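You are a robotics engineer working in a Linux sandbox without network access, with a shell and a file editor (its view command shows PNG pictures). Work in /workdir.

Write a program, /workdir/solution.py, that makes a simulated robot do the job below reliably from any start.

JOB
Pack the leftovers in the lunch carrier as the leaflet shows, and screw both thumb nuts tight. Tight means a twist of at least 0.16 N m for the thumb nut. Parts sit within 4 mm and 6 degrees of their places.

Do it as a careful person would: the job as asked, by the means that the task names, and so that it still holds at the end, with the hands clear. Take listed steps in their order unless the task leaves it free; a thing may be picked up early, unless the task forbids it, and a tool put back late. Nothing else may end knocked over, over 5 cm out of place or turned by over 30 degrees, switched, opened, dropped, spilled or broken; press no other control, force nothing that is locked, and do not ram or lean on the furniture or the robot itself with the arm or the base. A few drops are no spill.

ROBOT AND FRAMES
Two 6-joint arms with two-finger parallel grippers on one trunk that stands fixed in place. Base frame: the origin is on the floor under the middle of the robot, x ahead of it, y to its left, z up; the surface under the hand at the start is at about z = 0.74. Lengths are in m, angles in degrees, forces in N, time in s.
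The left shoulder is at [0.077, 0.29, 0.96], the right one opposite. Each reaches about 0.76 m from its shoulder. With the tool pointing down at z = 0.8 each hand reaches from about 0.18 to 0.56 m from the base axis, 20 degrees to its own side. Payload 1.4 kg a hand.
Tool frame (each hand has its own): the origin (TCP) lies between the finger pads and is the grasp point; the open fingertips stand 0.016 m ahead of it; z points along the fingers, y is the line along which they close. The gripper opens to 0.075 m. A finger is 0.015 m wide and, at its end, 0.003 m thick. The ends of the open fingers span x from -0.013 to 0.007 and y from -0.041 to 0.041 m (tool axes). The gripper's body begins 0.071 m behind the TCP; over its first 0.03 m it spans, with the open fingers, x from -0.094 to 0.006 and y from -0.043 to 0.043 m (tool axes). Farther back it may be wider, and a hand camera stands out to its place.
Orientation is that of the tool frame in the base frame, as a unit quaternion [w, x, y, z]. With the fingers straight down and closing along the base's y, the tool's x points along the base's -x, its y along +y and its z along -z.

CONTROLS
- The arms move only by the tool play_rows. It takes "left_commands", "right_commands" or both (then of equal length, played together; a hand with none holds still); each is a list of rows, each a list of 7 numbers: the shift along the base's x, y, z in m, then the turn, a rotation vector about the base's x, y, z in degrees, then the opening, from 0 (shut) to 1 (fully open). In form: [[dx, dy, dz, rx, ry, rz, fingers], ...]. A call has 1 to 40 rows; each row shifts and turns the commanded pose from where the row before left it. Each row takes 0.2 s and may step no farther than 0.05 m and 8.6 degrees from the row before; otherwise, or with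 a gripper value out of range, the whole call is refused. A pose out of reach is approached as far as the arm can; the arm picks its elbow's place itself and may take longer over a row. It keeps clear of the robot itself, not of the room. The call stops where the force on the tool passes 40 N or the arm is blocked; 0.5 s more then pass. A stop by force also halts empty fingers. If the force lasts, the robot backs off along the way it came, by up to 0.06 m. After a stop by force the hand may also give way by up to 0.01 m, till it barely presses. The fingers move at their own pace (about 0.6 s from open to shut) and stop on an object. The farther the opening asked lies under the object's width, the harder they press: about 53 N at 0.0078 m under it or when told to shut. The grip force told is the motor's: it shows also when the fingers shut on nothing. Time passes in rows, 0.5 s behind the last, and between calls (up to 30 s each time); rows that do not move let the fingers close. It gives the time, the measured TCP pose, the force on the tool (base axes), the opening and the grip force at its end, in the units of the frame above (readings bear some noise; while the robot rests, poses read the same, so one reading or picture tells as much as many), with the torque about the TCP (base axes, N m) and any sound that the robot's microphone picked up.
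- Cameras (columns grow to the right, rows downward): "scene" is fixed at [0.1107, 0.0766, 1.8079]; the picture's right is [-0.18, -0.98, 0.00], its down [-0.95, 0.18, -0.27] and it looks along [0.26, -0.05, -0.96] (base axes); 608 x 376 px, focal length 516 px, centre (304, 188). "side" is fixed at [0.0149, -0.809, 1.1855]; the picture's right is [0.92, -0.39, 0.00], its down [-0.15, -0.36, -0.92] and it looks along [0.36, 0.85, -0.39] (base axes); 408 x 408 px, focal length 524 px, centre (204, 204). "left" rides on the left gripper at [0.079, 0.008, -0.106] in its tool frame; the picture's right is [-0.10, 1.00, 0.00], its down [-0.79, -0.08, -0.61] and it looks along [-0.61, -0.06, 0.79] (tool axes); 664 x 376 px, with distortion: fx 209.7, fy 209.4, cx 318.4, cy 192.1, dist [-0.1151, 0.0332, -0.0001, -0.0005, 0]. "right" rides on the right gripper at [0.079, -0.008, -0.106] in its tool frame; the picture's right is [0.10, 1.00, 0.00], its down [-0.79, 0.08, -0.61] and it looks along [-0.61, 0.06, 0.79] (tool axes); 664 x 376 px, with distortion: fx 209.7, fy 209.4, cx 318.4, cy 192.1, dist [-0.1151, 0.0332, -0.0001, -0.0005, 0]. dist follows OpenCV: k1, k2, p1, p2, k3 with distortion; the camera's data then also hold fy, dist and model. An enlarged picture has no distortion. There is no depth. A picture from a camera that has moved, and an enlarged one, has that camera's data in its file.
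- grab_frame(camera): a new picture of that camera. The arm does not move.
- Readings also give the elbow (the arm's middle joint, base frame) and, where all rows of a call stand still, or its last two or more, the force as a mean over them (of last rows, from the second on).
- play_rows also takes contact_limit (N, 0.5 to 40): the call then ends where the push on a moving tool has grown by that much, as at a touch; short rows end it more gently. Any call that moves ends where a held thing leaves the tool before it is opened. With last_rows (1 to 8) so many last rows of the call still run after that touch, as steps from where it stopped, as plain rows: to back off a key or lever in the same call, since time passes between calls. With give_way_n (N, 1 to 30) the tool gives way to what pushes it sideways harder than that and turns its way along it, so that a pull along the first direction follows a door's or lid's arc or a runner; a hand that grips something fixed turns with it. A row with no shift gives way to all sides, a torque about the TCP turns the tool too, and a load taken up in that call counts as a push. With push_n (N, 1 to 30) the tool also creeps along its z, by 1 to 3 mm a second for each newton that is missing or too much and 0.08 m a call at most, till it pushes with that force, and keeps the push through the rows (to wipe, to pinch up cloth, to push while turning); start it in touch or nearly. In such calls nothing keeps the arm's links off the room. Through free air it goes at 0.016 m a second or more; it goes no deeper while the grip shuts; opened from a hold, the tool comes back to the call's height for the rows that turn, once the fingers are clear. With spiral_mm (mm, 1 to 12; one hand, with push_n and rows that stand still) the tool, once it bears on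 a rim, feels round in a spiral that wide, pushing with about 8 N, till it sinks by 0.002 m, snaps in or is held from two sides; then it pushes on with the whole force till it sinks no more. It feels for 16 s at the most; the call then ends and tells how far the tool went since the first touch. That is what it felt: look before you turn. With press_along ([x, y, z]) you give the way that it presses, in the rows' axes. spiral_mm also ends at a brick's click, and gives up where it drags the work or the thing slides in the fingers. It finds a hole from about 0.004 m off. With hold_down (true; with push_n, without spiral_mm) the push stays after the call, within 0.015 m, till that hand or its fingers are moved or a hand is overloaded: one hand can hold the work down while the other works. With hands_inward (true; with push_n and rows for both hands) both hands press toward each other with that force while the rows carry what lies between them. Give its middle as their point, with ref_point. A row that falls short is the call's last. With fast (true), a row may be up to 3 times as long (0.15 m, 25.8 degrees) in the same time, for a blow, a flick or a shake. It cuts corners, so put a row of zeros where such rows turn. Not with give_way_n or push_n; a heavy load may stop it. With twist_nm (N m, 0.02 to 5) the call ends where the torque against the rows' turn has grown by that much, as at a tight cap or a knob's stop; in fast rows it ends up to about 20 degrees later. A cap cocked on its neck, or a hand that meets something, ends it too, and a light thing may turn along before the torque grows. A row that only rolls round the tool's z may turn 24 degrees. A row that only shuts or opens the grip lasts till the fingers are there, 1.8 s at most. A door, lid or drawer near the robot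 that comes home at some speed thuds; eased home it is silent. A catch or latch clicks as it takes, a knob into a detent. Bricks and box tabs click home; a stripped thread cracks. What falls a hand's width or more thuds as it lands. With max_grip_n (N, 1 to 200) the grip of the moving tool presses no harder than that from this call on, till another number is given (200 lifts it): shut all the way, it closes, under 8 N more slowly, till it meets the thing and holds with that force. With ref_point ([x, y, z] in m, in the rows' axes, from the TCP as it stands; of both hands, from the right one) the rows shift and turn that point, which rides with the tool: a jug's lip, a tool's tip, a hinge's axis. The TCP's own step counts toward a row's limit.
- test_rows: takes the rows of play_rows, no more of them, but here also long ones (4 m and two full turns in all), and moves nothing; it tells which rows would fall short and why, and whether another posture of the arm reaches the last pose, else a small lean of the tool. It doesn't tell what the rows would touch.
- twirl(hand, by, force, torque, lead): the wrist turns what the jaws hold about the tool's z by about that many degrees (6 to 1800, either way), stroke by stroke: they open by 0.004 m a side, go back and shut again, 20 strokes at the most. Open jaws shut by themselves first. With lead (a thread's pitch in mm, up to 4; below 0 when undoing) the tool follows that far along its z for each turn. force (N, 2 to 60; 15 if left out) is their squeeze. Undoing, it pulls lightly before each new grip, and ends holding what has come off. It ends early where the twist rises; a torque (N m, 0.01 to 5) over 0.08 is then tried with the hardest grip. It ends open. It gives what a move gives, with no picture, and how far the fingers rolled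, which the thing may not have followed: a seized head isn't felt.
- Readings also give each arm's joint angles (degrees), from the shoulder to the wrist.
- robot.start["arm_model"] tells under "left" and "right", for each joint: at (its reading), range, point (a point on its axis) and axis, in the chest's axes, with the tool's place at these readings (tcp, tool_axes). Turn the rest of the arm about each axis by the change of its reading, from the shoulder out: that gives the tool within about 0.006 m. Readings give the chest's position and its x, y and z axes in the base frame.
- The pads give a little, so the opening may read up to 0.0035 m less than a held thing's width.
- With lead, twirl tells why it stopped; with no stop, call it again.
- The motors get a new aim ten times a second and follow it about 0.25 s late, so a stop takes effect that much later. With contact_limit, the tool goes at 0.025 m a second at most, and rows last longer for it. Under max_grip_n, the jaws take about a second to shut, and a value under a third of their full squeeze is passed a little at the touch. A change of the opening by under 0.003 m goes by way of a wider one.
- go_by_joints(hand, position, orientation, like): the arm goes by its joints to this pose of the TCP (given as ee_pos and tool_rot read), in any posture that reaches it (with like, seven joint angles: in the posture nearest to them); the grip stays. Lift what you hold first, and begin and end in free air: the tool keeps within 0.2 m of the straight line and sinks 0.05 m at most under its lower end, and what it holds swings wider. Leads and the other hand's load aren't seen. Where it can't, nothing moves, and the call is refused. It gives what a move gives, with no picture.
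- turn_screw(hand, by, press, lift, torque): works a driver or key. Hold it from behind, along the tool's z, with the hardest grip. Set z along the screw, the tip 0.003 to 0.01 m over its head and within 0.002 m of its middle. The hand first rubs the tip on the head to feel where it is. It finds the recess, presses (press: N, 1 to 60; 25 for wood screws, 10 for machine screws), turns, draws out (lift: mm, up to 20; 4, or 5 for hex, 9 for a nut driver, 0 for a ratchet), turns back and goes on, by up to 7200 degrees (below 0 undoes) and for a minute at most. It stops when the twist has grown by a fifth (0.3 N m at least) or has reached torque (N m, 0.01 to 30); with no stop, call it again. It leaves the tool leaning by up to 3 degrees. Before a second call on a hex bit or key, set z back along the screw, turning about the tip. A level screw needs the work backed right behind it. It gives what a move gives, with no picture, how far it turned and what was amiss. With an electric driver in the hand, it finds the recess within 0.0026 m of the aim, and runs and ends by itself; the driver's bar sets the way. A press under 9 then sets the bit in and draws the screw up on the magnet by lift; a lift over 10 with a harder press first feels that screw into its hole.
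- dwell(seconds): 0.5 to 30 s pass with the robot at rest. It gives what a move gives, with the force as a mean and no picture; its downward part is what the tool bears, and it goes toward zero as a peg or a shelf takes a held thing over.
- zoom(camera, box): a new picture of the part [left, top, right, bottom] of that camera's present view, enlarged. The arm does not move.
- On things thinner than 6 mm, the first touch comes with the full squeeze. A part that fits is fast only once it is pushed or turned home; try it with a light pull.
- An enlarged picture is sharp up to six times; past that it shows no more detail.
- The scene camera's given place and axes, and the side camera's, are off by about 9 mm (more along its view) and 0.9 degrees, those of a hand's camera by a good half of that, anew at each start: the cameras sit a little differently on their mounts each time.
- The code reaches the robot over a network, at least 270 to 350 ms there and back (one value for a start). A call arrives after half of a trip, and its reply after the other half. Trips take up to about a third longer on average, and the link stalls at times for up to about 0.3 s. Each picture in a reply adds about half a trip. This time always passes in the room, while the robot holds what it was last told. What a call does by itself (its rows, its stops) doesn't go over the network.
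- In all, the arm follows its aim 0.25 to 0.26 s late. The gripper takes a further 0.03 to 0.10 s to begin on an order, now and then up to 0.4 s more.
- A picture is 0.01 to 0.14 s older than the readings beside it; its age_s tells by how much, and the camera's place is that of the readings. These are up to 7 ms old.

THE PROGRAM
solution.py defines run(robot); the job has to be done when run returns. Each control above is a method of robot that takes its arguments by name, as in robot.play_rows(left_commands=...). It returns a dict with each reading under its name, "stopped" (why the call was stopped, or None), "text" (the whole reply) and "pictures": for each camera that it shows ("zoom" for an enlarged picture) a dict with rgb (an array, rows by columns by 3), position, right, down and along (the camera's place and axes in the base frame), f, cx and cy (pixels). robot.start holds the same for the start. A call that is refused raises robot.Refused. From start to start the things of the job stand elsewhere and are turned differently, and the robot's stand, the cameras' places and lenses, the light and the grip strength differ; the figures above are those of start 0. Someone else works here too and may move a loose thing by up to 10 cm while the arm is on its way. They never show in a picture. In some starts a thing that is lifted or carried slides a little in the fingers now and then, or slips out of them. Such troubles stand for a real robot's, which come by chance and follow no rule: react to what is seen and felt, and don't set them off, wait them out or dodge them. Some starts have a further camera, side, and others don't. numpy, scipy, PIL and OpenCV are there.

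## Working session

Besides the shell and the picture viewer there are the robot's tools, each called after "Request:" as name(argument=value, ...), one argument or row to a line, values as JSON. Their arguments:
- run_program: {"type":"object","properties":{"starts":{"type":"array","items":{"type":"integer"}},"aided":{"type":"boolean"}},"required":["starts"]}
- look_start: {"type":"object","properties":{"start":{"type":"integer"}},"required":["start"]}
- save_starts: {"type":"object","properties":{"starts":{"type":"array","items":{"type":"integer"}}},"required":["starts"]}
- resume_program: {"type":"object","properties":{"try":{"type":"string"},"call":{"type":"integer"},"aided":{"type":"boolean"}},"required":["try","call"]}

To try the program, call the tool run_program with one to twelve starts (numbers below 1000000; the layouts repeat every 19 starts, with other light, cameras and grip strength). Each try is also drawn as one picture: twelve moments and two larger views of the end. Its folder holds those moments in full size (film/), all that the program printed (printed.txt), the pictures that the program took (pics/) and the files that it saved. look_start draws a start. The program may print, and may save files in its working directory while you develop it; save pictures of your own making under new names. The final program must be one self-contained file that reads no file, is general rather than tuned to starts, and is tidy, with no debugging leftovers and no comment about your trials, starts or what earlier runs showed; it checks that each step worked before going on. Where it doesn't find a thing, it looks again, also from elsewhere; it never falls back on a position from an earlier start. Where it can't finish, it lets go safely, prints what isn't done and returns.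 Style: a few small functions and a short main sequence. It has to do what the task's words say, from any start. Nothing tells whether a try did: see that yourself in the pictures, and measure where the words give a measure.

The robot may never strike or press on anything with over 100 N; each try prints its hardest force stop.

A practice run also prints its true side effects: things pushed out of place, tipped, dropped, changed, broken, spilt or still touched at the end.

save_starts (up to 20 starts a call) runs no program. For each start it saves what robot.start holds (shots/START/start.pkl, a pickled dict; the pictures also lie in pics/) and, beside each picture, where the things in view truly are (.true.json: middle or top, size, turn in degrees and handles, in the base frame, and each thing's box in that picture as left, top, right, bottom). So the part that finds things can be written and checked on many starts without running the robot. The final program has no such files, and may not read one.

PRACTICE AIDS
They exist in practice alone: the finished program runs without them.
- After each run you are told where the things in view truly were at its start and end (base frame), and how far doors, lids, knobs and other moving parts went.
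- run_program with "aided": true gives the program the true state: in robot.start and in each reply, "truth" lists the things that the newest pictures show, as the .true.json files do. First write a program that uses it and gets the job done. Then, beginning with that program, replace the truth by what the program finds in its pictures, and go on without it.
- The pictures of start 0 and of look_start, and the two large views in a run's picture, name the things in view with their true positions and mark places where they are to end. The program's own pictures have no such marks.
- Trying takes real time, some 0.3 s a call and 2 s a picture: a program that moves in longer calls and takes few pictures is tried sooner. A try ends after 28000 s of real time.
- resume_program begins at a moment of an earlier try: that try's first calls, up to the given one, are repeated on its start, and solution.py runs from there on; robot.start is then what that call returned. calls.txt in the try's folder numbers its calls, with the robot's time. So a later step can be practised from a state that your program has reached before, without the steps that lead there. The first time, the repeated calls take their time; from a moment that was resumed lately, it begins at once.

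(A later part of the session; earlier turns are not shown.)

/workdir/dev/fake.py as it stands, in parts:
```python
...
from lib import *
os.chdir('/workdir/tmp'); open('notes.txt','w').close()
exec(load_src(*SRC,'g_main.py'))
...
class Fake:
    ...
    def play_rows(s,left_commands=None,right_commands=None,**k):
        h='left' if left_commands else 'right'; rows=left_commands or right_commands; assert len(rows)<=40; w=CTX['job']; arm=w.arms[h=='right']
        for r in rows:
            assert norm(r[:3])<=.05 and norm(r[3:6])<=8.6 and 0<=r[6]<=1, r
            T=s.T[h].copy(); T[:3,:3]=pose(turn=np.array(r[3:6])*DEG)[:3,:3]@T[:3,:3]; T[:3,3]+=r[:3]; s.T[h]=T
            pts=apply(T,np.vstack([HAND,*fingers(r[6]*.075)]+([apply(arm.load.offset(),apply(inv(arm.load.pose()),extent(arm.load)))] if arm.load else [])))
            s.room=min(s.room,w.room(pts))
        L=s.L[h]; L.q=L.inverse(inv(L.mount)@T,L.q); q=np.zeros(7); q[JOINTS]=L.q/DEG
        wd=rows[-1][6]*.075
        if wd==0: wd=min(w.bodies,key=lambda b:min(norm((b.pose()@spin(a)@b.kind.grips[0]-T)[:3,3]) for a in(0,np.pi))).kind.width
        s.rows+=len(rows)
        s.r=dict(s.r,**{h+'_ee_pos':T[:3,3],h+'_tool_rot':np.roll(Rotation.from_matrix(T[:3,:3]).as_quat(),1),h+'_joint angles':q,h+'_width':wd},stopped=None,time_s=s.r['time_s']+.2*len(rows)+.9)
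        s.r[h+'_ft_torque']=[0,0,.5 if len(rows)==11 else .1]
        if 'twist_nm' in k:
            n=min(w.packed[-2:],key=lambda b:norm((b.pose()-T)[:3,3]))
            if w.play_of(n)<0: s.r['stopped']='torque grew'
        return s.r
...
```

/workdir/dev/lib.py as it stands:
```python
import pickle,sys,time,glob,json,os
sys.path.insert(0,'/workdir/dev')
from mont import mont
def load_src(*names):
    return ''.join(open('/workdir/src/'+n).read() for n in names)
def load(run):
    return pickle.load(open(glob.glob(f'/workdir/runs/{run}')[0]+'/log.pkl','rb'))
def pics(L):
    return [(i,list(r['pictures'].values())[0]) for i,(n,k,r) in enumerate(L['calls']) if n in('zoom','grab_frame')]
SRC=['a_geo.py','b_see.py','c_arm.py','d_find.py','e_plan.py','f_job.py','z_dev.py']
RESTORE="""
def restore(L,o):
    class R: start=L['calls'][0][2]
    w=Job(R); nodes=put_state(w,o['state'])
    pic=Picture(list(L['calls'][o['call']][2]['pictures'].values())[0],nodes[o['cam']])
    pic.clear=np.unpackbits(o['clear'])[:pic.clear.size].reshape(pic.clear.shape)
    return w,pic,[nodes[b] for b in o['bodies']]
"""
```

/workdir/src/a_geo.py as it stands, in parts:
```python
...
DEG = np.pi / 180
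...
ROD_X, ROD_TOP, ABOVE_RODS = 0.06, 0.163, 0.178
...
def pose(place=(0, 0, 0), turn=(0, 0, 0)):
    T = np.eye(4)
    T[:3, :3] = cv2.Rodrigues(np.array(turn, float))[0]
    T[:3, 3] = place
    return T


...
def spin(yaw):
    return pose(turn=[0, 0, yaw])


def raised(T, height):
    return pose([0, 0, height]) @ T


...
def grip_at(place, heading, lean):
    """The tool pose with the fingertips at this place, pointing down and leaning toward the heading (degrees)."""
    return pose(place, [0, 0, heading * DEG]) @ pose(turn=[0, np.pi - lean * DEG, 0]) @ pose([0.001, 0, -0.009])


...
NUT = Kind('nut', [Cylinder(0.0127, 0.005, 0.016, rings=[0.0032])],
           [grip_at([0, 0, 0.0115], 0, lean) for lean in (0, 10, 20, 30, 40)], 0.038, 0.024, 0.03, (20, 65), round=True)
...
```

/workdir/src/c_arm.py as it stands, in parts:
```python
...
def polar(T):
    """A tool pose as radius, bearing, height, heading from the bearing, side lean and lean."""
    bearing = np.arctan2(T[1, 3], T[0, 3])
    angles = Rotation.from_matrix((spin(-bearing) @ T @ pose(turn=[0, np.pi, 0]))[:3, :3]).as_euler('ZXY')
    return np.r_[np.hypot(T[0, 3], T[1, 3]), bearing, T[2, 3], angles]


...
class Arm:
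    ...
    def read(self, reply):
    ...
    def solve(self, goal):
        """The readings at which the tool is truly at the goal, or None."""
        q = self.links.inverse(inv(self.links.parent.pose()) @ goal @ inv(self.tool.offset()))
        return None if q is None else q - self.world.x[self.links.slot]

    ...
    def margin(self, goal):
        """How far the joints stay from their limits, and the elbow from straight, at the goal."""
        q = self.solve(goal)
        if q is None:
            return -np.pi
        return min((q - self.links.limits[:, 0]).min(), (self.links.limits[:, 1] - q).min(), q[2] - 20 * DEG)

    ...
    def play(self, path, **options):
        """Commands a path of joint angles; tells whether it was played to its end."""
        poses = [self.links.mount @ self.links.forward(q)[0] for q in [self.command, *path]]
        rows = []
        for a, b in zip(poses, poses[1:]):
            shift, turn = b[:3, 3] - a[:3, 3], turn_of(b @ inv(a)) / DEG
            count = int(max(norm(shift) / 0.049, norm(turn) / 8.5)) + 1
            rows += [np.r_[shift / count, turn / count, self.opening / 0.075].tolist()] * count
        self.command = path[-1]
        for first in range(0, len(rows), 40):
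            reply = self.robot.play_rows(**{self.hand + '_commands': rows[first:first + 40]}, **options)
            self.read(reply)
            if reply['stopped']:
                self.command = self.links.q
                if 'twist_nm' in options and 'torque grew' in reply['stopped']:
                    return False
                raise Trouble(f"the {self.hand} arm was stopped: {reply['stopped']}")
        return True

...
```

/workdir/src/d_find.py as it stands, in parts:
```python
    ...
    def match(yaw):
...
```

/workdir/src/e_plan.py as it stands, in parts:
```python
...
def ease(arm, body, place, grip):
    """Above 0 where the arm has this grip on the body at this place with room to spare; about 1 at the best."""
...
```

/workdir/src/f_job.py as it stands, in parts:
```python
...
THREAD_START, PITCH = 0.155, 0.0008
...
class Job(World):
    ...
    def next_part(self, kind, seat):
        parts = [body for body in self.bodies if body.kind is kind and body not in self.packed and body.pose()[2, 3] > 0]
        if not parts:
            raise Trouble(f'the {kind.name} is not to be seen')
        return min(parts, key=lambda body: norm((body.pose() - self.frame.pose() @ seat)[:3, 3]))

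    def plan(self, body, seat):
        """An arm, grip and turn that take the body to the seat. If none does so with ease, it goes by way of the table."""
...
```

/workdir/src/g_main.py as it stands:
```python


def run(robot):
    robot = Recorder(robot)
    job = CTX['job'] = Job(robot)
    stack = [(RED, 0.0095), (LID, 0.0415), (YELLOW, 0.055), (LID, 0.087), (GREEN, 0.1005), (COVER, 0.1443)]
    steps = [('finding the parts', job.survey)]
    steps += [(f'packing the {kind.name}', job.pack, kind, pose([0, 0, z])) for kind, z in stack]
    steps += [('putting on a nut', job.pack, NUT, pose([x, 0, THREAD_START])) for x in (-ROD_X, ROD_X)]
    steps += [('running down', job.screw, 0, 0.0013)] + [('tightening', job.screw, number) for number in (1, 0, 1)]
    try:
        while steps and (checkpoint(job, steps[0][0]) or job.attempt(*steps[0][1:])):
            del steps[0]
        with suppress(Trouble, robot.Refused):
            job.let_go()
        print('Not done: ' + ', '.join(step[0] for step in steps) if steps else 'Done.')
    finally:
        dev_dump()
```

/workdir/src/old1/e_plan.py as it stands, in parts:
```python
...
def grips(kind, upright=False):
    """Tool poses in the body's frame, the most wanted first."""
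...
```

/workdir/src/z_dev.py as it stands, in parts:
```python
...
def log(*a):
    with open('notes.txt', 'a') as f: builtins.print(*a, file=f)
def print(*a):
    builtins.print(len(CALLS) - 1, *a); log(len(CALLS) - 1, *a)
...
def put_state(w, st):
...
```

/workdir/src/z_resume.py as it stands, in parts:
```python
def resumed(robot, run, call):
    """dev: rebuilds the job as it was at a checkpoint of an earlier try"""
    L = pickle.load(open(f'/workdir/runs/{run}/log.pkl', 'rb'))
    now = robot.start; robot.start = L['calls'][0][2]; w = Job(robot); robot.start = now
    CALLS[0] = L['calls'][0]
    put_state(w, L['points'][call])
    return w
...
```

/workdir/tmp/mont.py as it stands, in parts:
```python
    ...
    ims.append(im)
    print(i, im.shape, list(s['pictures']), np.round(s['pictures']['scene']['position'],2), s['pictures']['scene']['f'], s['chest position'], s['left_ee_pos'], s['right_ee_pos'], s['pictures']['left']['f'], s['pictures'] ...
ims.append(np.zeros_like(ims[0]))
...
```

```bash
cd /workdir/dev; for s in 0 4; do timeout 280 python3 fake.py $s 2>&1 | tail -4 & done; wait
```

```text
148 Trouble: the lid slipped
169 Trouble: the lid slipped
172 Not done: packing the lid, packing the yellow tier, packing the lid, packing the green tier, packing the cover, putting on a nut, putting on a nut, running down, tightening, tightening, tightening
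4 time 380 rows 1400 calls 173 pics 60 leaflet room 0.040
148 Trouble: the lid slipped
169 Trouble: the lid slipped
172 Not done: packing the lid, packing the yellow tier, packing the lid, packing the green tier, packing the cover, putting on a nut, putting on a nut, running down, tightening, tightening, tightening
0 time 384 rows 1417 calls 173 pics 60 leaflet room 0.041
```

```bash
cd /workdir/dev; python3 - <<'E'
s=open('fake.py').read()
s=s.replace("if wd==0: wd=min(w.bodies,key=lambda b:min(norm((b.pose()@spin(a)@b.kind.grips[0]-T)[:3,3]) for a in(0,np.pi))).kind.width","if wd==0: wd=(arm.load or min(w.bodies,key=lambda b:min(norm((b.pose()@spin(a)@b.kind.grips[0]-T)[:3,3]) for a in np.arange(8)*np.pi/4))).kind.width")
open('fake.py','w').write(s)
E
for s in 0 4; do timeout 280 python3 fake.py $s 2>&1 | tail -4 & done; wait
```

```text
395 Done.
4 time 1093 rows 4132 calls 396 pics 98 leaflet room 0.024
394 Done.
0 time 1091 rows 4125 calls 395 pics 98 leaflet room 0.023
```

Request:
run_program(
  starts=[0,2,4,12,13,5,6,7,16,18],
  aided=true,
)

```text
start 0: the program ran to its end; ended at 1733 s after 510 calls; force stops 0; side effects: none; picture: runs/019_start0/film.png
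truly, at the start (base frame, m): carrier frame middle [0.464, -0.01, 0.821], turned -90.0 degrees; fried rice tier middle [0.415, 0.344, 0.762], turned -118.0 degrees; chicken tier middle [0.481, 0.159, 0.762], turned -85.0 degrees; broccoli tier middle [0.354, 0.155, 0.762], turned -96.0 degrees; inner lid middle [0.329, -0.133, 0.747], turned -153.0 degrees; inner lid middle [0.435, -0.341, 0.747], turned -47.0 degrees; carrier cover middle [0.468, -0.17, 0.762], turned -93.0 degrees; thumb nut middle [0.315, 0.007, 0.748], turned -41.0 degrees; thumb nut middle [0.372, 0.045, 0.748], turned -174.0 degrees; carrier leaflet middle [0.613, -0.014, 0.888], turned -89.0 degrees
truly, at the end (base frame, m): carrier frame middle [0.464, -0.009, 0.821], turned -93.0 degrees; fried rice tier middle [0.465, -0.009, 0.771], turned 87.0 degrees; chicken tier middle [0.463, -0.01, 0.817], turned -93.0 degrees; broccoli tier middle [0.463, -0.009, 0.862], turned -93.0 degrees; inner lid middle [0.465, -0.008, 0.788], turned 99.0 degrees; inner lid middle [0.463, -0.009, 0.833], turned -35.0 degrees; carrier cover middle [0.465, -0.009, 0.906], turned -93.0 degrees; thumb nut middle [0.467, 0.051, 0.897], turned 68.0 degrees; thumb nut middle [0.461, -0.069, 0.897], turned -163.0 degrees; short log middle [0.404, -0.63, 0.754], turned -3.0 degrees; window log middle [0.334, -0.76, 0.754], turned -92.0 degrees; door log middle [0.394, -0.76, 0.754], turned -87.0 degrees; window log middle [0.459, -0.76, 0.754], turned -88.0 degrees
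23 Trouble: the red tier is not where it was
510 Done.

start 2: the program ran to its end; ended at 1847 s after 566 calls; force stops 0; side effects: none; picture: runs/019_start2/film.png
truly, at the start (base frame, m): carrier frame middle [0.47, 0.037, 0.821], turned -89.0 degrees; fried rice tier middle [0.472, 0.434, 0.762], turned -82.0 degrees; chicken tier middle [0.532, 0.215, 0.762], turned -88.0 degrees; broccoli tier middle [0.389, 0.2, 0.762], turned -95.0 degrees; inner lid middle [0.392, -0.122, 0.747], turned 82.0 degrees; inner lid middle [0.387, -0.33, 0.747], turned -57.0 degrees; carrier cover middle [0.515, -0.128, 0.762], turned -94.0 degrees; thumb nut middle [0.562, 0.353, 0.748], turned 74.0 degrees; thumb nut middle [0.377, 0.361, 0.748], turned 114.0 degrees; carrier leaflet middle [0.664, 0.06, 0.888], turned -89.0 degrees
truly, at the end (base frame, m): carrier frame middle [0.469, 0.037, 0.821], turned -93.0 degrees; fried rice tier middle [0.47, 0.037, 0.771], turned 87.0 degrees; chicken tier middle [0.47, 0.038, 0.817], turned -94.0 degrees; broccoli tier middle [0.47, 0.038, 0.862], turned -93.0 degrees; inner lid middle [0.469, 0.037, 0.788], turned 96.0 degrees; inner lid middle [0.47, 0.038, 0.833], turned 0.0 degrees; carrier cover middle [0.47, 0.037, 0.906], turned -93.0 degrees; thumb nut middle [0.473, 0.097, 0.897], turned 10.0 degrees; thumb nut middle [0.466, -0.023, 0.896], turned -153.0 degrees; window log middle [0.384, -0.71, 0.754], turned -92.0 degrees; short log middle [0.454, -0.58, 0.754], turned -3.0 degrees; door log middle [0.444, -0.71, 0.754], turned -87.0 degrees
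67 Trouble: the lid is not where it was
91 Trouble: the lid is not where it was
566 Done.

start 4: the program ran to its end; ended at 1666 s after 494 calls; force stops 0; side effects: none; picture: runs/019_start4/film.png
truly, at the start (base frame, m): carrier frame middle [0.464, -0.01, 0.821], turned -90.0 degrees; fried rice tier middle [0.412, 0.354, 0.762], turned 163.0 degrees; chicken tier middle [0.48, 0.165, 0.762], turned -86.0 degrees; broccoli tier middle [0.355, 0.191, 0.762], turned -98.0 degrees; inner lid middle [0.34, -0.152, 0.747], turned -98.0 degrees; inner lid middle [0.407, -0.342, 0.747], turned -76.0 degrees; carrier cover middle [0.475, -0.182, 0.762], turned -86.0 degrees; thumb nut middle [0.379, -0.027, 0.748], turned 7.0 degrees; thumb nut middle [0.313, 0.032, 0.748], turned -45.0 degrees; carrier leaflet middle [0.616, -0.021, 0.888], turned -90.0 degrees
truly, at the end (base frame, m): carrier frame middle [0.464, -0.01, 0.821], turned -93.0 degrees; fried rice tier middle [0.464, -0.01, 0.771], turned 87.0 degrees; chicken tier middle [0.464, -0.01, 0.817], turned -93.0 degrees; broccoli tier middle [0.463, -0.01, 0.862], turned -93.0 degrees; inner lid middle [0.465, -0.011, 0.788], turned -71.0 degrees; inner lid middle [0.464, -0.01, 0.833], turned -34.0 degrees; carrier cover middle [0.463, -0.01, 0.906], turned -93.0 degrees; thumb nut middle [0.46, -0.07, 0.897], turned 63.0 degrees; thumb nut middle [0.467, 0.05, 0.896], turned 43.0 degrees; short log middle [0.404, -0.63, 0.754], turned -3.0 degrees; window log middle [0.334, -0.76, 0.754], turned -92.0 degrees; door log middle [0.394, -0.76, 0.754], turned -87.0 degrees; window log middle [0.459, -0.76, 0.754], turned -88.0 degrees
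494 Done.

start 12: the program ran to its end; ended at 901 s after 317 calls; force stops 0; side effects: none; picture: runs/019_start12/film.png
truly, at the start (base frame, m): carrier frame middle [0.464, 0.09, 0.821], turned -90.0 degrees; fried rice tier middle [0.478, 0.448, 0.762], turned 72.0 degrees; chicken tier middle [0.482, 0.265, 0.762], turned -88.0 degrees; broccoli tier middle [0.351, 0.277, 0.762], turned -98.0 degrees; inner lid middle [0.344, -0.087, 0.747], turned -88.0 degrees; inner lid middle [0.372, -0.285, 0.747], turned 105.0 degrees; carrier cover middle [0.472, -0.071, 0.762], turned -90.0 degrees; thumb nut middle [0.302, 0.166, 0.748], turned -65.0 degrees; thumb nut middle [0.604, -0.183, 0.748], turned 156.0 degrees; carrier leaflet middle [0.61, 0.086, 0.888], turned -90.0 degrees
truly, at the end (base frame, m): carrier frame middle [0.393, 0.052, 0.821], turned -95.0 degrees; fried rice tier middle [0.393, 0.052, 0.772], turned -95.0 degrees; chicken tier middle [0.393, 0.052, 0.817], turned -95.0 degrees; broccoli tier middle [0.393, 0.053, 0.863], turned -95.0 degrees; inner lid middle [0.393, 0.052, 0.788], turned -76.0 degrees; inner lid middle [0.393, 0.052, 0.834], turned 161.0 degrees; carrier cover middle [0.393, 0.053, 0.906], turned -94.0 degrees; thumb nut middle [0.388, -0.008, 0.903], turned -52.0 degrees; thumb nut middle [0.601, -0.165, 0.748], turned 139.0 degrees; window log middle [0.334, -0.66, 0.754], turned -92.0 degrees; short log middle [0.404, -0.53, 0.754], turned -3.0 degrees; door log middle [0.394, -0.66, 0.754], turned -87.0 degrees; window log middle [0.459, -0.66, 0.754], turned -88.0 degrees
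163 Trouble: the green tier is not where it was
248 Trouble: the right arm does not reach
261 Trouble: the right arm does not reach
274 Trouble: the right arm does not reach
288 Trouble: the right arm does not reach
301 Trouble: the right arm does not reach
315 Trouble: the nut is not where it was
317 Not done: putting on a nut, running down, tightening, tightening, tightening

start 13: the program ran to its end; ended at 1664 s after 513 calls; force stops 0; side effects: none; picture: runs/019_start13/film.png
truly, at the start (base frame, m): carrier frame middle [0.474, 0.007, 0.821], turned -94.0 degrees; fried rice tier middle [0.56, 0.343, 0.762], turned 75.0 degrees; chicken tier middle [0.49, 0.175, 0.762], turned 90.0 degrees; broccoli tier middle [0.337, 0.193, 0.762], turned -105.0 degrees; inner lid middle [0.331, -0.209, 0.747], turned 107.0 degrees; inner lid middle [0.396, -0.355, 0.747], turned -153.0 degrees; carrier cover middle [0.462, -0.182, 0.762], turned -84.0 degrees; thumb nut middle [0.328, 0.072, 0.748], turned 132.0 degrees; thumb nut middle [0.315, -0.015, 0.748], turned 101.0 degrees; carrier leaflet middle [0.608, -0.01, 0.888], turned -90.0 degrees
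truly, at the end (base frame, m): carrier frame middle [0.474, 0.007, 0.821], turned -97.0 degrees; fried rice tier middle [0.474, 0.007, 0.771], turned -97.0 degrees; chicken tier middle [0.474, 0.007, 0.817], turned 83.0 degrees; broccoli tier middle [0.473, 0.007, 0.862], turned -97.0 degrees; inner lid middle [0.475, 0.007, 0.788], turned 160.0 degrees; inner lid middle [0.474, 0.006, 0.833], turned -145.0 degrees; carrier cover middle [0.473, 0.007, 0.906], turned -97.0 degrees; thumb nut middle [0.481, 0.067, 0.896], turned -168.0 degrees; thumb nut middle [0.466, -0.052, 0.897], turned 48.0 degrees; short log middle [0.404, -0.63, 0.754], turned -3.0 degrees; window log middle [0.334, -0.76, 0.754], turned -92.0 degrees; door log middle [0.394, -0.76, 0.754], turned -87.0 degrees; window log middle [0.459, -0.76, 0.754], turned -88.0 degrees
129 Trouble: the lid is not where it was
513 Done.

start 5: the program ran to its end; ended at 1452 s after 444 calls; force stops 0; side effects: none; picture: runs/019_start5/film.png
truly, at the start (base frame, m): carrier frame middle [0.464, -0.01, 0.821], turned -90.0 degrees; fried rice tier middle [0.558, 0.354, 0.762], turned -44.0 degrees; chicken tier middle [0.482, 0.165, 0.762], turned -88.0 degrees; broccoli tier middle [0.357, 0.187, 0.762], turned -83.0 degrees; inner lid middle [0.339, -0.138, 0.747], turned -94.0 degrees; inner lid middle [0.415, -0.36, 0.747], turned 118.0 degrees; carrier cover middle [0.475, -0.211, 0.762], turned -90.0 degrees; thumb nut middle [0.347, -0.045, 0.748], turned 107.0 degrees; thumb nut middle [0.297, 0.017, 0.748], turned 169.0 degrees; carrier leaflet middle [0.608, -0.01, 0.888], turned -90.0 degrees
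truly, at the end (base frame, m): carrier frame middle [0.464, -0.01, 0.821], turned -93.0 degrees; fried rice tier middle [0.464, -0.01, 0.771], turned -92.0 degrees; chicken tier middle [0.463, -0.011, 0.817], turned -92.0 degrees; broccoli tier middle [0.463, -0.011, 0.862], turned -93.0 degrees; inner lid middle [0.463, -0.01, 0.788], turned -68.0 degrees; inner lid middle [0.463, -0.011, 0.833], turned 159.0 degrees; carrier cover middle [0.463, -0.011, 0.906], turned -93.0 degrees; thumb nut middle [0.461, -0.07, 0.897], turned 74.0 degrees; thumb nut middle [0.466, 0.049, 0.897], turned -83.0 degrees; short log middle [0.404, -0.63, 0.754], turned -3.0 degrees; window log middle [0.334, -0.76, 0.754], turned -92.0 degrees; door log middle [0.394, -0.76, 0.754], turned -87.0 degrees; window log middle [0.459, -0.76, 0.754], turned -88.0 degrees
444 Done.

start 6: the program ran to its end; ended at 1706 s after 518 calls; force stops 0; side effects: none; picture: runs/019_start6/film.png
truly, at the start (base frame, m): carrier frame middle [0.514, -0.01, 0.821], turned -90.0 degrees; fried rice tier middle [0.566, 0.338, 0.762], turned 12.0 degrees; chicken tier middle [0.529, 0.182, 0.762], turned -96.0 degrees; broccoli tier middle [0.396, 0.161, 0.762], turned -98.0 degrees; inner lid middle [0.391, -0.198, 0.747], turned -103.0 degrees; inner lid middle [0.406, -0.378, 0.747], turned 88.0 degrees; carrier cover middle [0.528, -0.193, 0.762], turned -86.0 degrees; thumb nut middle [0.359, 0.023, 0.748], turned -106.0 degrees; thumb nut middle [0.406, 0.01, 0.748], turned 103.0 degrees; carrier leaflet middle [0.658, -0.01, 0.888], turned -90.0 degrees
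truly, at the end (base frame, m): carrier frame middle [0.514, -0.01, 0.821], turned -93.0 degrees; fried rice tier middle [0.514, -0.01, 0.771], turned -93.0 degrees; chicken tier middle [0.514, -0.01, 0.817], turned -93.0 degrees; broccoli tier middle [0.513, -0.009, 0.862], turned -93.0 degrees; inner lid middle [0.514, -0.01, 0.788], turned -77.0 degrees; inner lid middle [0.514, -0.01, 0.833], turned 146.0 degrees; carrier cover middle [0.513, -0.01, 0.906], turned -93.0 degrees; thumb nut middle [0.517, 0.05, 0.896], turned -44.0 degrees; thumb nut middle [0.51, -0.069, 0.897], turned 88.0 degrees; short log middle [0.454, -0.63, 0.754], turned -3.0 degrees; window log middle [0.384, -0.76, 0.754], turned -92.0 degrees; door log middle [0.444, -0.76, 0.754], turned -87.0 degrees
518 Done.

start 7: the program ran to its end; ended at 750 s after 271 calls; force stops 0; side effects: none; picture: runs/019_start7/film.png
truly, at the start (base frame, m): carrier frame middle [0.493, 0.05, 0.821], turned -90.0 degrees; fried rice tier middle [0.471, 0.408, 0.762], turned 163.0 degrees; chicken tier middle [0.53, 0.244, 0.762], turned -91.0 degrees; broccoli tier middle [0.379, 0.226, 0.762], turned -168.0 degrees; inner lid middle [0.381, -0.164, 0.747], turned 140.0 degrees; inner lid middle [0.395, -0.336, 0.747], turned -128.0 degrees; carrier cover middle [0.521, -0.139, 0.762], turned -85.0 degrees; thumb nut middle [0.359, 0.054, 0.748], turned -28.0 degrees; thumb nut middle [0.38, -0.032, 0.748], turned 34.0 degrees; carrier leaflet middle [0.658, 0.04, 0.888], turned -90.0 degrees
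truly, at the end (base frame, m): carrier frame middle [0.472, 0.024, 0.821], turned -95.0 degrees; fried rice tier middle [0.473, 0.024, 0.772], turned 85.0 degrees; chicken tier middle [0.472, 0.024, 0.817], turned -95.0 degrees; broccoli tier middle [0.473, 0.024, 0.863], turned 85.0 degrees; inner lid middle [0.472, 0.023, 0.788], turned 166.0 degrees; inner lid middle [0.473, 0.024, 0.834], turned -89.0 degrees; carrier cover middle [0.472, 0.025, 0.906], turned -95.0 degrees; thumb nut middle [0.359, 0.054, 0.748], turned -28.0 degrees; thumb nut middle [0.38, -0.032, 0.748], turned 34.0 degrees; window log middle [0.384, -0.71, 0.754], turned -92.0 degrees; short log middle [0.454, -0.58, 0.754], turned -3.0 degrees; door log middle [0.444, -0.71, 0.754], turned -87.0 degrees
200 Trouble: the cover is not where it was
255 Trouble: the right arm does not reach
259 Trouble: the right arm does not reach
262 Trouble: the right arm does not reach
265 Trouble: the right arm does not reach
268 Trouble: the right arm does not reach
271 Trouble: the right arm does not reach
271 Not done: putting on a nut, putting on a nut, running down, tightening, tightening, tightening

start 16: the program ran to its end; ended at 1784 s after 526 calls; force stops 0; side effects: none; picture: runs/019_start16/film.png
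truly, at the start (base frame, m): carrier frame middle [0.462, -0.024, 0.821], turned -93.0 degrees; fried rice tier middle [0.329, 0.363, 0.762], turned 152.0 degrees; chicken tier middle [0.481, 0.2, 0.762], turned -92.0 degrees; broccoli tier middle [0.348, 0.144, 0.762], turned -90.0 degrees; inner lid middle [0.304, -0.13, 0.747], turned 53.0 degrees; inner lid middle [0.318, -0.339, 0.747], turned 35.0 degrees; carrier cover middle [0.471, -0.192, 0.762], turned -90.0 degrees; thumb nut middle [0.311, -0.018, 0.748], turned 115.0 degrees; thumb nut middle [0.367, -0.235, 0.748], turned -76.0 degrees; carrier leaflet middle [0.617, 0.007, 0.888], turned -90.0 degrees
truly, at the end (base frame, m): carrier frame middle [0.462, -0.022, 0.821], turned -96.0 degrees; fried rice tier middle [0.462, -0.023, 0.771], turned -96.0 degrees; chicken tier middle [0.462, -0.023, 0.817], turned -96.0 degrees; broccoli tier middle [0.461, -0.023, 0.862], turned -96.0 degrees; inner lid middle [0.462, -0.023, 0.788], turned -58.0 degrees; inner lid middle [0.462, -0.023, 0.833], turned -31.0 degrees; carrier cover middle [0.461, -0.023, 0.906], turned -96.0 degrees; thumb nut middle [0.456, -0.082, 0.897], turned 65.0 degrees; thumb nut middle [0.468, 0.037, 0.896], turned 7.0 degrees; short log middle [0.404, -0.63, 0.754], turned -3.0 degrees; window log middle [0.334, -0.76, 0.754], turned -92.0 degrees; door log middle [0.394, -0.76, 0.754], turned -87.0 degrees; window log middle [0.459, -0.76, 0.754], turned -88.0 degrees
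28 Trouble: the red tier slipped
526 Done.

start 18: the program ran to its end; ended at 1615 s after 491 calls; force stops 0; side effects: none; picture: runs/019_start18/film.png
truly, at the start (base frame, m): carrier frame middle [0.464, -0.01, 0.821], turned -90.0 degrees; fried rice tier middle [0.488, 0.34, 0.762], turned -72.0 degrees; chicken tier middle [0.479, 0.16, 0.762], turned -94.0 degrees; broccoli tier middle [0.344, 0.176, 0.762], turned -100.0 degrees; inner lid middle [0.343, -0.161, 0.747], turned 168.0 degrees; inner lid middle [0.377, -0.334, 0.747], turned -158.0 degrees; carrier cover middle [0.475, -0.186, 0.762], turned -89.0 degrees; thumb nut middle [0.342, 0.362, 0.748], turned 157.0 degrees; thumb nut middle [0.325, 0.034, 0.748], turned 1.0 degrees; carrier leaflet middle [0.608, -0.01, 0.888], turned -90.0 degrees
truly, at the end (base frame, m): carrier frame middle [0.465, -0.009, 0.821], turned -93.0 degrees; fried rice tier middle [0.465, -0.009, 0.771], turned -93.0 degrees; chicken tier middle [0.464, -0.009, 0.817], turned -93.0 degrees; broccoli tier middle [0.464, -0.009, 0.862], turned -93.0 degrees; inner lid middle [0.464, -0.009, 0.788], turned 74.0 degrees; inner lid middle [0.463, -0.01, 0.833], turned -86.0 degrees; carrier cover middle [0.464, -0.01, 0.906], turned -92.0 degrees; thumb nut middle [0.468, 0.051, 0.896], turned -104.0 degrees; thumb nut middle [0.462, -0.069, 0.897], turned -17.0 degrees; short log middle [0.404, -0.63, 0.754], turned -3.0 degrees; window log middle [0.334, -0.76, 0.754], turned -92.0 degrees; door log middle [0.394, -0.76, 0.754], turned -87.0 degrees; window log middle [0.459, -0.76, 0.754], turned -88.0 degrees
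491 Done.
```

```bash
cd /workdir/runs; tail -42 019_start7/notes.txt | cut -c1-170; echo ======; sed -n '/putting on a nut/,$p' 019_start12/notes.txt | cut -c1-170 | head -60
```

```text
160  450s lower     err   1.7   0.4  -1.5 r  0.0 -0.2 -0.0 m 69 68 | z 0.827 t 0 xy [1 1] y -89 est 0.8268 t 0.4 w 16.1
164  457s released  err   0.2   0.6  -1.3 r  0.2  0.3  0.2 m 75 65 | z 0.827 t 0 xy [1 0] y -89 est 0.8271 t 0.3 w 40.4
## 164 packing the green tier
pack green tier left [-0.004 -0.047  0.044] 20
175  494s at grip   err  -0.4  -0.8  -0.9 r  0.1 -0.2 -0.1 m 72 69 | z 0.740 t 0 xy [-93 202] y -168 est 0.7400 t 0.0 w 22.3
178  497s lifted    err  -0.3  -0.8  -0.2 r -0.4  0.2  0.9 m 71 | z 0.765 t 1 xy [-92 200] y -168 est 0.7671 t 0.6 w 4.4
184  515s align     err   0.4   1.2   0.4 r  0.6  0.1 -0.3 m 74 74 | z 0.918 t 2 xy [1 1] y 85 est 0.9198 t 0.9 w 4.4
187  523s align     err   1.2  -0.7  -0.9 r -0.1  0.0  0.0 m 78 77 | z 0.881 t 1 xy [-1  0] y 85 est 0.8816 t 0.3 w 4.4
189  528s lower     err   0.8   0.5   0.3 r  0.2 -0.3  0.2 m 80 73 | z 0.861 t 2 xy [0 1] y 85 est 0.8618 t 0.7 w 4.0
191  533s lower     err   0.6   0.7  -0.3 r  0.1 -0.3  0.0 m 77 76 | z 0.845 t 2 xy [0 0] y 85 est 0.8467 t 0.6 w 4.0
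195  541s released  err  -0.1   0.1  -1.5 r  0.3  0.4 -0.9 m 77 74 | z 0.841 t 0 xy [1 0] y 85 est 0.8405 t 0.5 w 22.0
## 195 packing the cover
pack cover right [-0.007  0.     0.035] 40
200 Trouble: the cover is not where it was
pack cover right [-0.007  0.     0.035] 40
214  608s at grip   err  -1.5   0.5  -2.1 r  0.2 -0.1 -0.0 m 89 73 70 | z 0.740 t 0 xy [  -7 -189] y -93 est 0.7400 t 0.1 w 40.4
217  612s lifted    err   0.1   0.1  -2.9 r  0.2  0.0  0.1 m 66 | z 0.759 t 1 xy [ -12 -190] y -93 est 0.7610 t 1.2 w 14.2
222  623s align     err  -0.1   0.2  -2.3 r  0.2 -0.2  0.3 m 68 71 | z 0.916 t 1 xy [0 0] y -95 est 0.9172 t 0.1 w 14.2
227  637s align     err   1.2  -1.4  -0.5 r -0.3 -0.3  0.2 m 66 72 | z 0.909 t 1 xy [2 1] y -95 est 0.9110 t 0.5 w 14.2
229  641s align     err  -1.5  -0.2  -0.6 r -0.0  0.1  0.1 m 70 72 | z 0.908 t 1 xy [ 1 -1] y -95 est 0.9109 t 0.4 w 14.2
231  645s align     err  -0.0   0.8  -0.1 r  0.0  0.1 -0.1 m 68 72 | z 0.909 t 1 xy [0 1] y -95 est 0.9114 t 0.4 w 14.2
233  650s lower     err   3.3  -4.5  13.1 r -1.5 -1.1 -0.0 m 66 70 | z 0.902 t 2 xy [5 3] y -95 est 0.9035 t 1.9 w 14.2
237  660s align     err   1.5   0.7  -0.8 r -0.1  0.0 -0.1 m 66 70 | z 0.908 t 1 xy [0 2] y -95 est 0.9107 t 0.4 w 14.2
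242  673s align     err  -1.3   0.6  -2.2 r  0.1  0.2  0.2 m 68 69 | z 0.907 t 1 xy [ 0 -1] y -95 est 0.9092 t 0.4 w 14.2
247  687s align     err   0.1   1.6  -0.4 r  0.2  0.0 -0.1 m 68 67 | z 0.910 t 1 xy [-1  2] y -95 est 0.9111 t 0.3 w 14.2
249  691s align     err   0.6   0.0  -0.3 r -0.1 -0.1  0.2 m 66 72 | z 0.909 t 1 xy [1 1] y -95 est 0.9112 t 0.3 w 14.2
251  696s lower     err   0.1   0.8   0.4 r  0.1  0.1 -0.3 m 63 71 | z 0.889 t 1 xy [0 1] y -95 est 0.8909 t 0.3 w 14.2
255  704s released  err   0.3   0.5  -0.7 r  0.0 -0.7  0.3 m 68 64 | z 0.884 t 0 xy [0 1] y -95 est 0.8851 t 0.6 w 40.1
## 255 putting on a nut
pack nut right [-0.003  0.005  0.019] 30
255 Trouble: the right arm does not reach
pack nut right [-0.003  0.005  0.019] 30
259 Trouble: the right arm does not reach
pack nut right [-0.003  0.005  0.019] 30
262 Trouble: the right arm does not reach
pack nut right [-0.003  0.005  0.019] 30
265 Trouble: the right arm does not reach
pack nut right [-0.003  0.005  0.019] 30
268 Trouble: the right arm does not reach
pack nut right [-0.003  0.005  0.019] 30
271 Trouble: the right arm does not reach
271 Not done: putting on a nut, putting on a nut, running down, tightening, tightening, tightening
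======
## 219 putting on a nut
pack nut right [-0.002 -0.003  0.02 ] 20
226  632s at grip   err  -1.6  -0.5  -1.1 r  0.0 -0.1 -0.1 m 83 84 | z 0.740 t 0 xy [-91 114] y -65 est 0.7400 t 0.0 w 38.2
229  635s lifted    err  -0.7  -0.8  -2.3 r -1.0  1.3 -0.0 m 84 | z 0.756 t 2 xy [-92 110] y -64 est 0.7576 t 2.7 w 24.0
234  648s align     err  -1.2   1.3  -0.6 r -0.5 -0.2  0.3 m 86 68 | z 0.921 t 1 xy [ -7 -60] y -52 est 0.9198 t 0.7 w 24.0
236  652s align     err  -0.5  -0.4  -0.6 r -0.5  0.2  0.0 m 85 66 | z 0.914 t 1 xy [ -6 -62] y -52 est 0.9118 t 0.8 w 24.0
238  656s lower     err   1.0   1.4  -1.1 r  0.3 -0.5  0.1 m 84 67 | z 0.898 t 2 xy [ -5 -60] y -52 est 0.8963 t 0.3 w 24.0
242  664s released  err  -0.4  -0.6  -2.6 r -0.6 -0.4 -0.0 m 80 66 | z 0.895 t 0 xy [ -5 -60] y -52 est 0.8948 t 0.9 w 38.4
## 242 putting on a nut
pack nut right [-0.002 -0.006  0.018] 40
248 Trouble: the right arm does not reach
pack nut right [-0.002 -0.006  0.018] 40
261 Trouble: the right arm does not reach
pack nut right [-0.002 -0.006  0.018] 40
274 Trouble: the right arm does not reach
pack nut right [-0.002 -0.006  0.018] 40
288 Trouble: the right arm does not reach
pack nut right [-0.002 -0.006  0.018] 40
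301 Trouble: the right arm does not reach
pack nut right [-0.002 -0.006  0.018] 40
315 Trouble: the nut is not where it was
317 Not done: putting on a nut, running down, tightening, tightening, tightening
```

```bash
cd /workdir/dev; cat lib.py; cat > reach.py <<'E'
from lib import *
os.chdir('/workdir/tmp')
exec(load_src(*SRC))
run,call=sys.argv[1],int(sys.argv[2])
L=pickle.load(open(f'/workdir/runs/{run}/log.pkl','rb'))
class R:
    start=L['calls'][0][2]
w=Job(R); put_state(w,L['points'][call])
seat=pose([ROD_X*(-1 if len(w.packed)==6 else 1),0,THREAD_START])
body=w.next_part(NUT,seat)
w.shift=lambda *a: builtins.print('would shift')
arm,grip,turn=w.plan(body,seat)
P=builtins.print
P(arm.hand,np.round(body.pose()[:3,3],3),np.round(np.degrees(arm.links.limits.T)))
tool=body.pose()@grip
P('polar',np.round(polar(inv(arm.links.mount)@tool)/[1,DEG,1,DEG,DEG,DEG],2))
for h in (0,.024,.05,.1,.15,.2,.23):
    q=arm.solve(raised(tool,h)); P(h,None if q is None else np.round(q/DEG),round(arm.margin(raised(tool,h))/DEG))
P('now',np.round(arm.links.q/DEG),np.round(arm.tool.pose()[:3,3],3))
for i,c in enumerate(L['calls'][call:call+int(sys.argv[3])]):
    r=c[2]
    if c[0]=='play_rows': P(call+i,list(c[1])[0][:1],r['right_ee_pos'],r['right_joint angles'])
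E
python3 reach.py 019_start7 255 1; python3 reach.py 019_start12 242 9
```

```text
import pickle,sys,time,glob,json,os
sys.path.insert(0,'/workdir/dev')
from mont import mont
def load_src(*names):
    return ''.join(open('/workdir/src/'+n).read() for n in names)
def load(run):
    return pickle.load(open(glob.glob(f'/workdir/runs/{run}')[0]+'/log.pkl','rb'))
def pics(L):
    return [(i,list(r['pictures'].values())[0]) for i,(n,k,r) in enumerate(L['calls']) if n in('zoom','grab_frame')]
SRC=['a_geo.py','b_see.py','c_arm.py','d_find.py','e_plan.py','f_job.py','z_dev.py']
RESTORE="""
def restore(L,o):
    class R: start=L['calls'][0][2]
    w=Job(R); nodes=put_state(w,o['state'])
    pic=Picture(list(L['calls'][o['call']][2]['pictures'].values())[0],nodes[o['cam']])
    pic.clear=np.unpackbits(o['clear'])[:pic.clear.size].reshape(pic.clear.shape)
    return w,pic,[nodes[b] for b in o['bodies']]
"""
right [ 0.382 -0.032  0.74 ] [[-148.  -88.    2.  -88.    2. -118.]
 [ 173.  118.  175.   88.  178.  118.]]
polar [   0.42   40.55   -0.16 -100.53   -0.    -30.  ]
0 [ 46.  52.  81.  58. 119. 107.] 11
0.024 [ 46.  49.  80.  62. 119. 107.] 11
0.05 [ 46.  47.  78.  66. 119. 107.] 11
0.1 [ 46.  43.  72.  75. 119. 107.] 11
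0.15 [ 46.  42.  64.  86. 119. 107.] 2
0.2 [ 46.  43.  50.  98. 119. 106.] -10
0.23 [ 46.  47.  37. 108. 119. 106.] -20
now [ 31.  43.  50.  62.  59. -49.] [0.475 0.019 0.978]
right [ 0.605 -0.177  0.74 ] [[-148.  -88.    2.  -88.    2. -118.]
 [ 173.  118.  175.   88.  178.  118.]]
polar [  0.56  12.1   -0.16  62.92   0.   -40.  ]
0 [  4.  74.  41.  54.  53. -66.] 21
0.024 [  4.  72.  40.  57.  53. -66.] 20
0.05 [  4.  71.  36.  62.  53. -66.] 16
0.1 [  4.  73.  20.  76.  53. -66.] 0
0.15 None -180
0.2 None -180
0.23 None -180
now [ 38.  32.  66.  67.  78. -32.] [ 0.389 -0.007  0.964]
243 r [0.5488, -0.2031, 0.9705] [3.4, 50.8, 0.0, 36.1, 82.0, 52.9, -67.2]
244 r [0.6024, -0.1914, 0.8024] [4.2, 70.3, 0.0, 37.4, 60.8, 52.9, -66.1]
246 r [0.6126, -0.1882, 0.7776] [4.5, 78.4, 0.0, 26.6, 63.4, 52.8, -66.1]
247 r [0.6116, -0.1879, 0.7758] [4.6, 78.6, 0.0, 26.6, 63.5, 53.0, -66.3]
249 r [0.5463, -0.1987, 0.9512] [3.9, 49.8, 0.0, 42.1, 77.9, 53.0, -67.0]
250 r [0.1501, -0.5089, 0.9774] [-65.1, -5.2, 0.0, 109.5, 70.3, 90.4, -6.8]
```

```bash
cd /workdir/dev; cat >> reach.py <<'E'
P('leaflet',w.leaflet)
for lean in (20,30,40):
    g=grip_at([0,0,.0115],0,lean); T=pose(body.pose()[:3,3])
    P(lean,[(h,round(ease(arm,body,T@spin(h*DEG),g),2),round(arm.margin(T@spin(h*DEG)@g)/DEG)) for h in range(-60,100,15)])
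for o in L['obs']:
    if call<=o['call']<call+int(sys.argv[3]):
        n=put_state(w,o['state']); b=n[o['bodies'][0]]; a=b.pose()[:3,3].copy(); t0=arm.tool.pose(); w.x=o['x']; P(o['call'],o['kinds'],round(o['match'],2),np.round(a,4),np.round(b.pose()[:3,3],4),'tool',np.round(t0[:3,3],4),np.round(arm.tool.pose()[:3,3],4))
E
python3 reach.py 019_start12 242 22 | tail -22 | cut -c1-330
```

```text
249 r [0.5463, -0.1987, 0.9512] [3.9, 49.8, 0.0, 42.1, 77.9, 53.0, -67.0]
250 r [0.1501, -0.5089, 0.9774] [-65.1, -5.2, 0.0, 109.5, 70.3, 90.4, -6.8]
254 r [0.5491, -0.2045, 0.9726] [3.4, 49.9, 0.0, 37.0, 81.3, 53.4, -66.5]
255 r [0.6023, -0.1893, 0.8028] [4.5, 70.8, 0.0, 36.1, 61.7, 53.0, -65.7]
257 r [0.6068, -0.1899, 0.7714] [4.4, 75.1, 0.0, 34.7, 58.9, 53.1, -65.9]
258 r [0.6103, -0.1888, 0.7736] [4.5, 74.7, 0.0, 35.0, 58.0, 53.2, -65.9]
259 r [0.6059, -0.1889, 0.7715] [4.5, 76.9, 0.0, 31.0, 61.7, 53.2, -65.8]
260 r [0.6106, -0.1902, 0.7793] [4.4, 75.0, 0.0, 33.2, 59.7, 53.3, -65.7]
262 r [0.5566, -0.2011, 0.9558] [3.7, 53.7, 0.0, 33.9, 81.5, 53.3, -66.5]
263 r [0.1505, -0.5109, 0.98] [-64.9, -5.4, 0.0, 109.0, 70.3, 90.8, -6.4]
leaflet [0.55392623 0.0970781  0.74011929]
20 [(-60, -1, -180), (-45, -1, -180), (-30, -1, -180), (-15, -1, 8), (0, np.float64(-0.21), 13), (15, np.float64(-0.71), 14), (30, -1, 10), (45, -1, -5), (60, -1, -180), (75, -1, -180), (90, -1, -180)]
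30 [(-60, -1, -180), (-45, np.float64(-1.42), 15), (-30, np.float64(-0.75), 31), (-15, np.float64(-0.4), 40), (0, np.float64(-0.12), 44), (15, np.float64(-0.09), 45), (30, np.float64(-0.1), 42), (45, np.float64(-0.28), 36), (60, np.float64(-0.2), 25), (75, -1, -180), (90, -1, -180)]
40 [(-60, -1, -180), (-45, np.float64(-1.35), 31), (-30, np.float64(-0.6), 48), (-15, np.float64(-0.13), 57), (0, np.float64(0.76), 62), (15, np.float64(0.62), 63), (30, np.float64(0.51), 60), (45, np.float64(0.6), 54), (60, np.float64(0.9), 42), (75, np.float64(1.04), 21), (90, -1, -180)]
242 ['nut'] 0.81 [ 0.3888 -0.0067  0.8974] [ 0.3885 -0.0072  0.8952] tool [ 0.3891 -0.0076  0.9639] [ 0.3891 -0.0076  0.9642]
242 ['frame', 'red tier', 'yellow tier', 'green tier', 'cover', 'lid', 'lid'] 0.67 [0.3918 0.0525 0.7421] [0.3919 0.0524 0.7421] tool [ 0.3891 -0.0076  0.9642] [ 0.3892 -0.0075  0.9636]
245 ['nut'] 0.8 [ 0.6049 -0.1774  0.74  ] [ 0.6135 -0.176   0.74  ] tool [ 0.6052 -0.1851  0.8096] [ 0.6027 -0.186   0.8079]
248 ['nut'] 0.74 [ 0.6135 -0.176   0.74  ] [ 0.626  -0.1734  0.7401] tool [ 0.6123 -0.1822  0.7815] [ 0.6117 -0.1825  0.7805]
252 ['frame', 'red tier', 'yellow tier', 'green tier', 'cover', 'lid', 'lid', 'nut'] 0.7 [0.3923 0.0524 0.7422] [0.3922 0.0534 0.7422] tool [ 0.1521 -0.5312  0.9777] [ 0.1521 -0.5313  0.9778]
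251 ['nut'] 0.91 [ 0.6066 -0.177   0.74  ] [ 0.6066 -0.177   0.74  ] tool [ 0.1521 -0.5313  0.9778] [ 0.1521 -0.5313  0.9778]
256 ['nut'] 0.77 [ 0.6066 -0.177   0.74  ] [ 0.6114 -0.178   0.7399] tool [ 0.604  -0.1839  0.8084] [ 0.6029 -0.1835  0.81  ]
261 ['nut'] 0.79 [ 0.6114 -0.178   0.7399] [ 0.6192 -0.1738  0.74  ] tool [ 0.6113 -0.1847  0.7863] [ 0.611  -0.1847  0.7852]
```

```bash
cd /workdir/runs; for s in 0 2 4 13 5 6 16 18; do echo "== $s"; python3 - <<E
import re
L=open('019_start$s/notes.txt').read().split('## ')
for b in L:
    if 'screw' in b:
        ls=b.split('\n'); c=[l for l in ls if re.match(r'\d+ c',l)]; f=[l for l in ls if re.match(r'\d+ fwd',l)]; e=[l for l in ls if ' end ' in l]
        g=[l for l in ls if 'at grip' in l]
        print(ls[1],'strokes',len(f),'stops',sum('STOP' in l for l in f),'net',[l[l.index('c')+6:].split()[0] for l in c[-3:]],'Tz',c and re.search(r'Tz (\S+)',c[-1])[1],'|',g and re.search(r'\| z (\S+).* y (\S+)',g[0]).groups(),'->',e and re.search(r'end (\S+).*\| z (\S+).* y (\S+)',e[0]).groups())
E
done; grep -h '  !' 019_*/notes.txt | cut -c1-150 | head
```

```text
== 0
screw right 30 strokes 20 stops 0 net [] Tz [] | ('0.895', '-162') -> ('0.9', '0.890', '-162')
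screw left 30 strokes 34 stops 9 net ['0.18', '0.22', '0.28'] Tz 0.39 | ('0.895', '-55') -> ('-0.4', '0.888', '68')
screw right 30 strokes 5 stops 1 net ['0.03', '0.11', '0.30'] Tz 0.44 | ('0.890', '-163') -> ('0.3', '0.889', '-163')
screw left 30 strokes 1 stops 1 net ['0.32'] Tz 0.43 | ('0.888', '68') -> ('-0.6', '0.888', '68')
== 2
screw left 30 strokes 19 stops 0 net [] Tz [] | ('0.895', '15') -> ('1.0', '0.890', '113')
screw right 30 strokes 36 stops 10 net ['0.16', '0.20', '0.24'] Tz 0.37 | ('0.895', '99') -> ('-0.5', '0.888', '-152')
screw left 30 strokes 6 stops 2 net ['0.12', '0.08', '0.26'] Tz 0.34 | ('0.890', '110') -> ('-0.8', '0.889', '11')
screw right 30 strokes 1 stops 1 net ['0.02', '0.22', '0.26'] Tz 0.38 | ('0.888', '-152') -> ('-0.5', '0.888', '-153')
== 4
screw right 30 strokes 18 stops 0 net [] Tz [] | ('0.895', '65') -> ('0.9', '0.891', '-114')
screw left 30 strokes 33 stops 8 net ['0.20', '0.22', '0.24'] Tz 0.34 | ('0.895', '-75') -> ('-0.3', '0.888', '44')
screw right 30 strokes 8 stops 2 net ['0.09', '0.06', '0.26'] Tz 0.37 | ('0.891', '-115') -> ('-0.4', '0.889', '63')
screw left 30 strokes 1 stops 1 net ['0.04', '0.20', '0.38'] Tz 0.48 | ('0.888', '44') -> ('-0.4', '0.888', '43')
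== 13
screw right 30 strokes 18 stops 0 net [] Tz [] | ('0.895', '50') -> ('1.0', '0.891', '-147')
screw left 30 strokes 32 stops 6 net ['0.16', '0.20', '0.35'] Tz 0.46 | ('0.895', '80') -> ('-0.8', '0.888', '-166')
screw right 30 strokes 10 stops 5 net ['0.20', '0.19', '0.30'] Tz 0.41 | ('0.891', '-148') -> ('-0.0', '0.889', '48')
screw left 30 strokes 1 stops 1 net ['0.17', '0.15', '0.32'] Tz 0.43 | ('0.888', '-167') -> ('-0.7', '0.888', '-168')
== 5
screw right 30 strokes 17 stops 0 net [] Tz [] | ('0.895', '75') -> ('1.1', '0.891', '-24')
screw left 30 strokes 31 stops 5 net ['0.18', '0.19', '0.24'] Tz 0.34 | ('0.895', '153') -> ('-0.9', '0.888', '-76')
screw right 30 strokes 8 stops 1 net ['0.06', '0.05', '0.35'] Tz 0.48 | ('0.891', '-25') -> ('0.1', '0.889', '74')
screw left 30 strokes 1 stops 1 net ['0.16', '0.20', '0.24'] Tz 0.34 | ('0.888', '-76') -> ('-0.7', '0.888', '-83')
== 6
screw right 30 strokes 17 stops 0 net [] Tz [] | ('0.895', '94') -> ('1.1', '0.891', '-1')
screw left 38 strokes 32 stops 6 net ['0.18', '0.22', '0.32'] Tz 0.42 | ('0.895', '-151') -> ('-1.1', '0.888', '-42')
screw right 30 strokes 10 stops 4 net ['0.12', '0.17', '0.35'] Tz 0.48 | ('0.891', '-2') -> ('-0.0', '0.889', '88')
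screw left 30 strokes 1 stops 1 net ['0.18', '0.13', '0.33'] Tz 0.43 | ('0.888', '-43') -> ('-1.1', '0.888', '-44')
== 16
screw right 30 strokes 16 stops 0 net [] Tz [] | ('0.895', '66') -> ('0.9', '0.891', '63')
screw left 30 strokes 33 stops 8 net ['0.21', '0.17', '0.30'] Tz 0.41 | ('0.895', '-101') -> ('-0.7', '0.888', '8')
screw right 30 strokes 10 stops 2 net ['0.02', '0.15', '0.25'] Tz 0.37 | ('0.891', '62') -> ('-0.8', '0.889', '65')
screw left 30 strokes 1 stops 1 net ['0.12', '0.28'] Tz 0.39 | ('0.888', '8') -> ('-1.0', '0.888', '7')
== 18
screw right 30 strokes 19 stops 0 net [] Tz [] | ('0.895', '-15') -> ('1.1', '0.890', '82')
screw left 30 strokes 33 stops 7 net ['0.20', '0.15', '0.33'] Tz 0.42 | ('0.895', '140') -> ('-1.1', '0.888', '-103')
screw right 30 strokes 7 stops 3 net ['0.03', '0.18', '0.27'] Tz 0.41 | ('0.890', '80') -> ('-0.1', '0.889', '-17')
screw left 30 strokes 1 stops 1 net ['0.17', '0.32'] Tz 0.41 | ('0.888', '-103') -> ('-0.9', '0.888', '-104')
```

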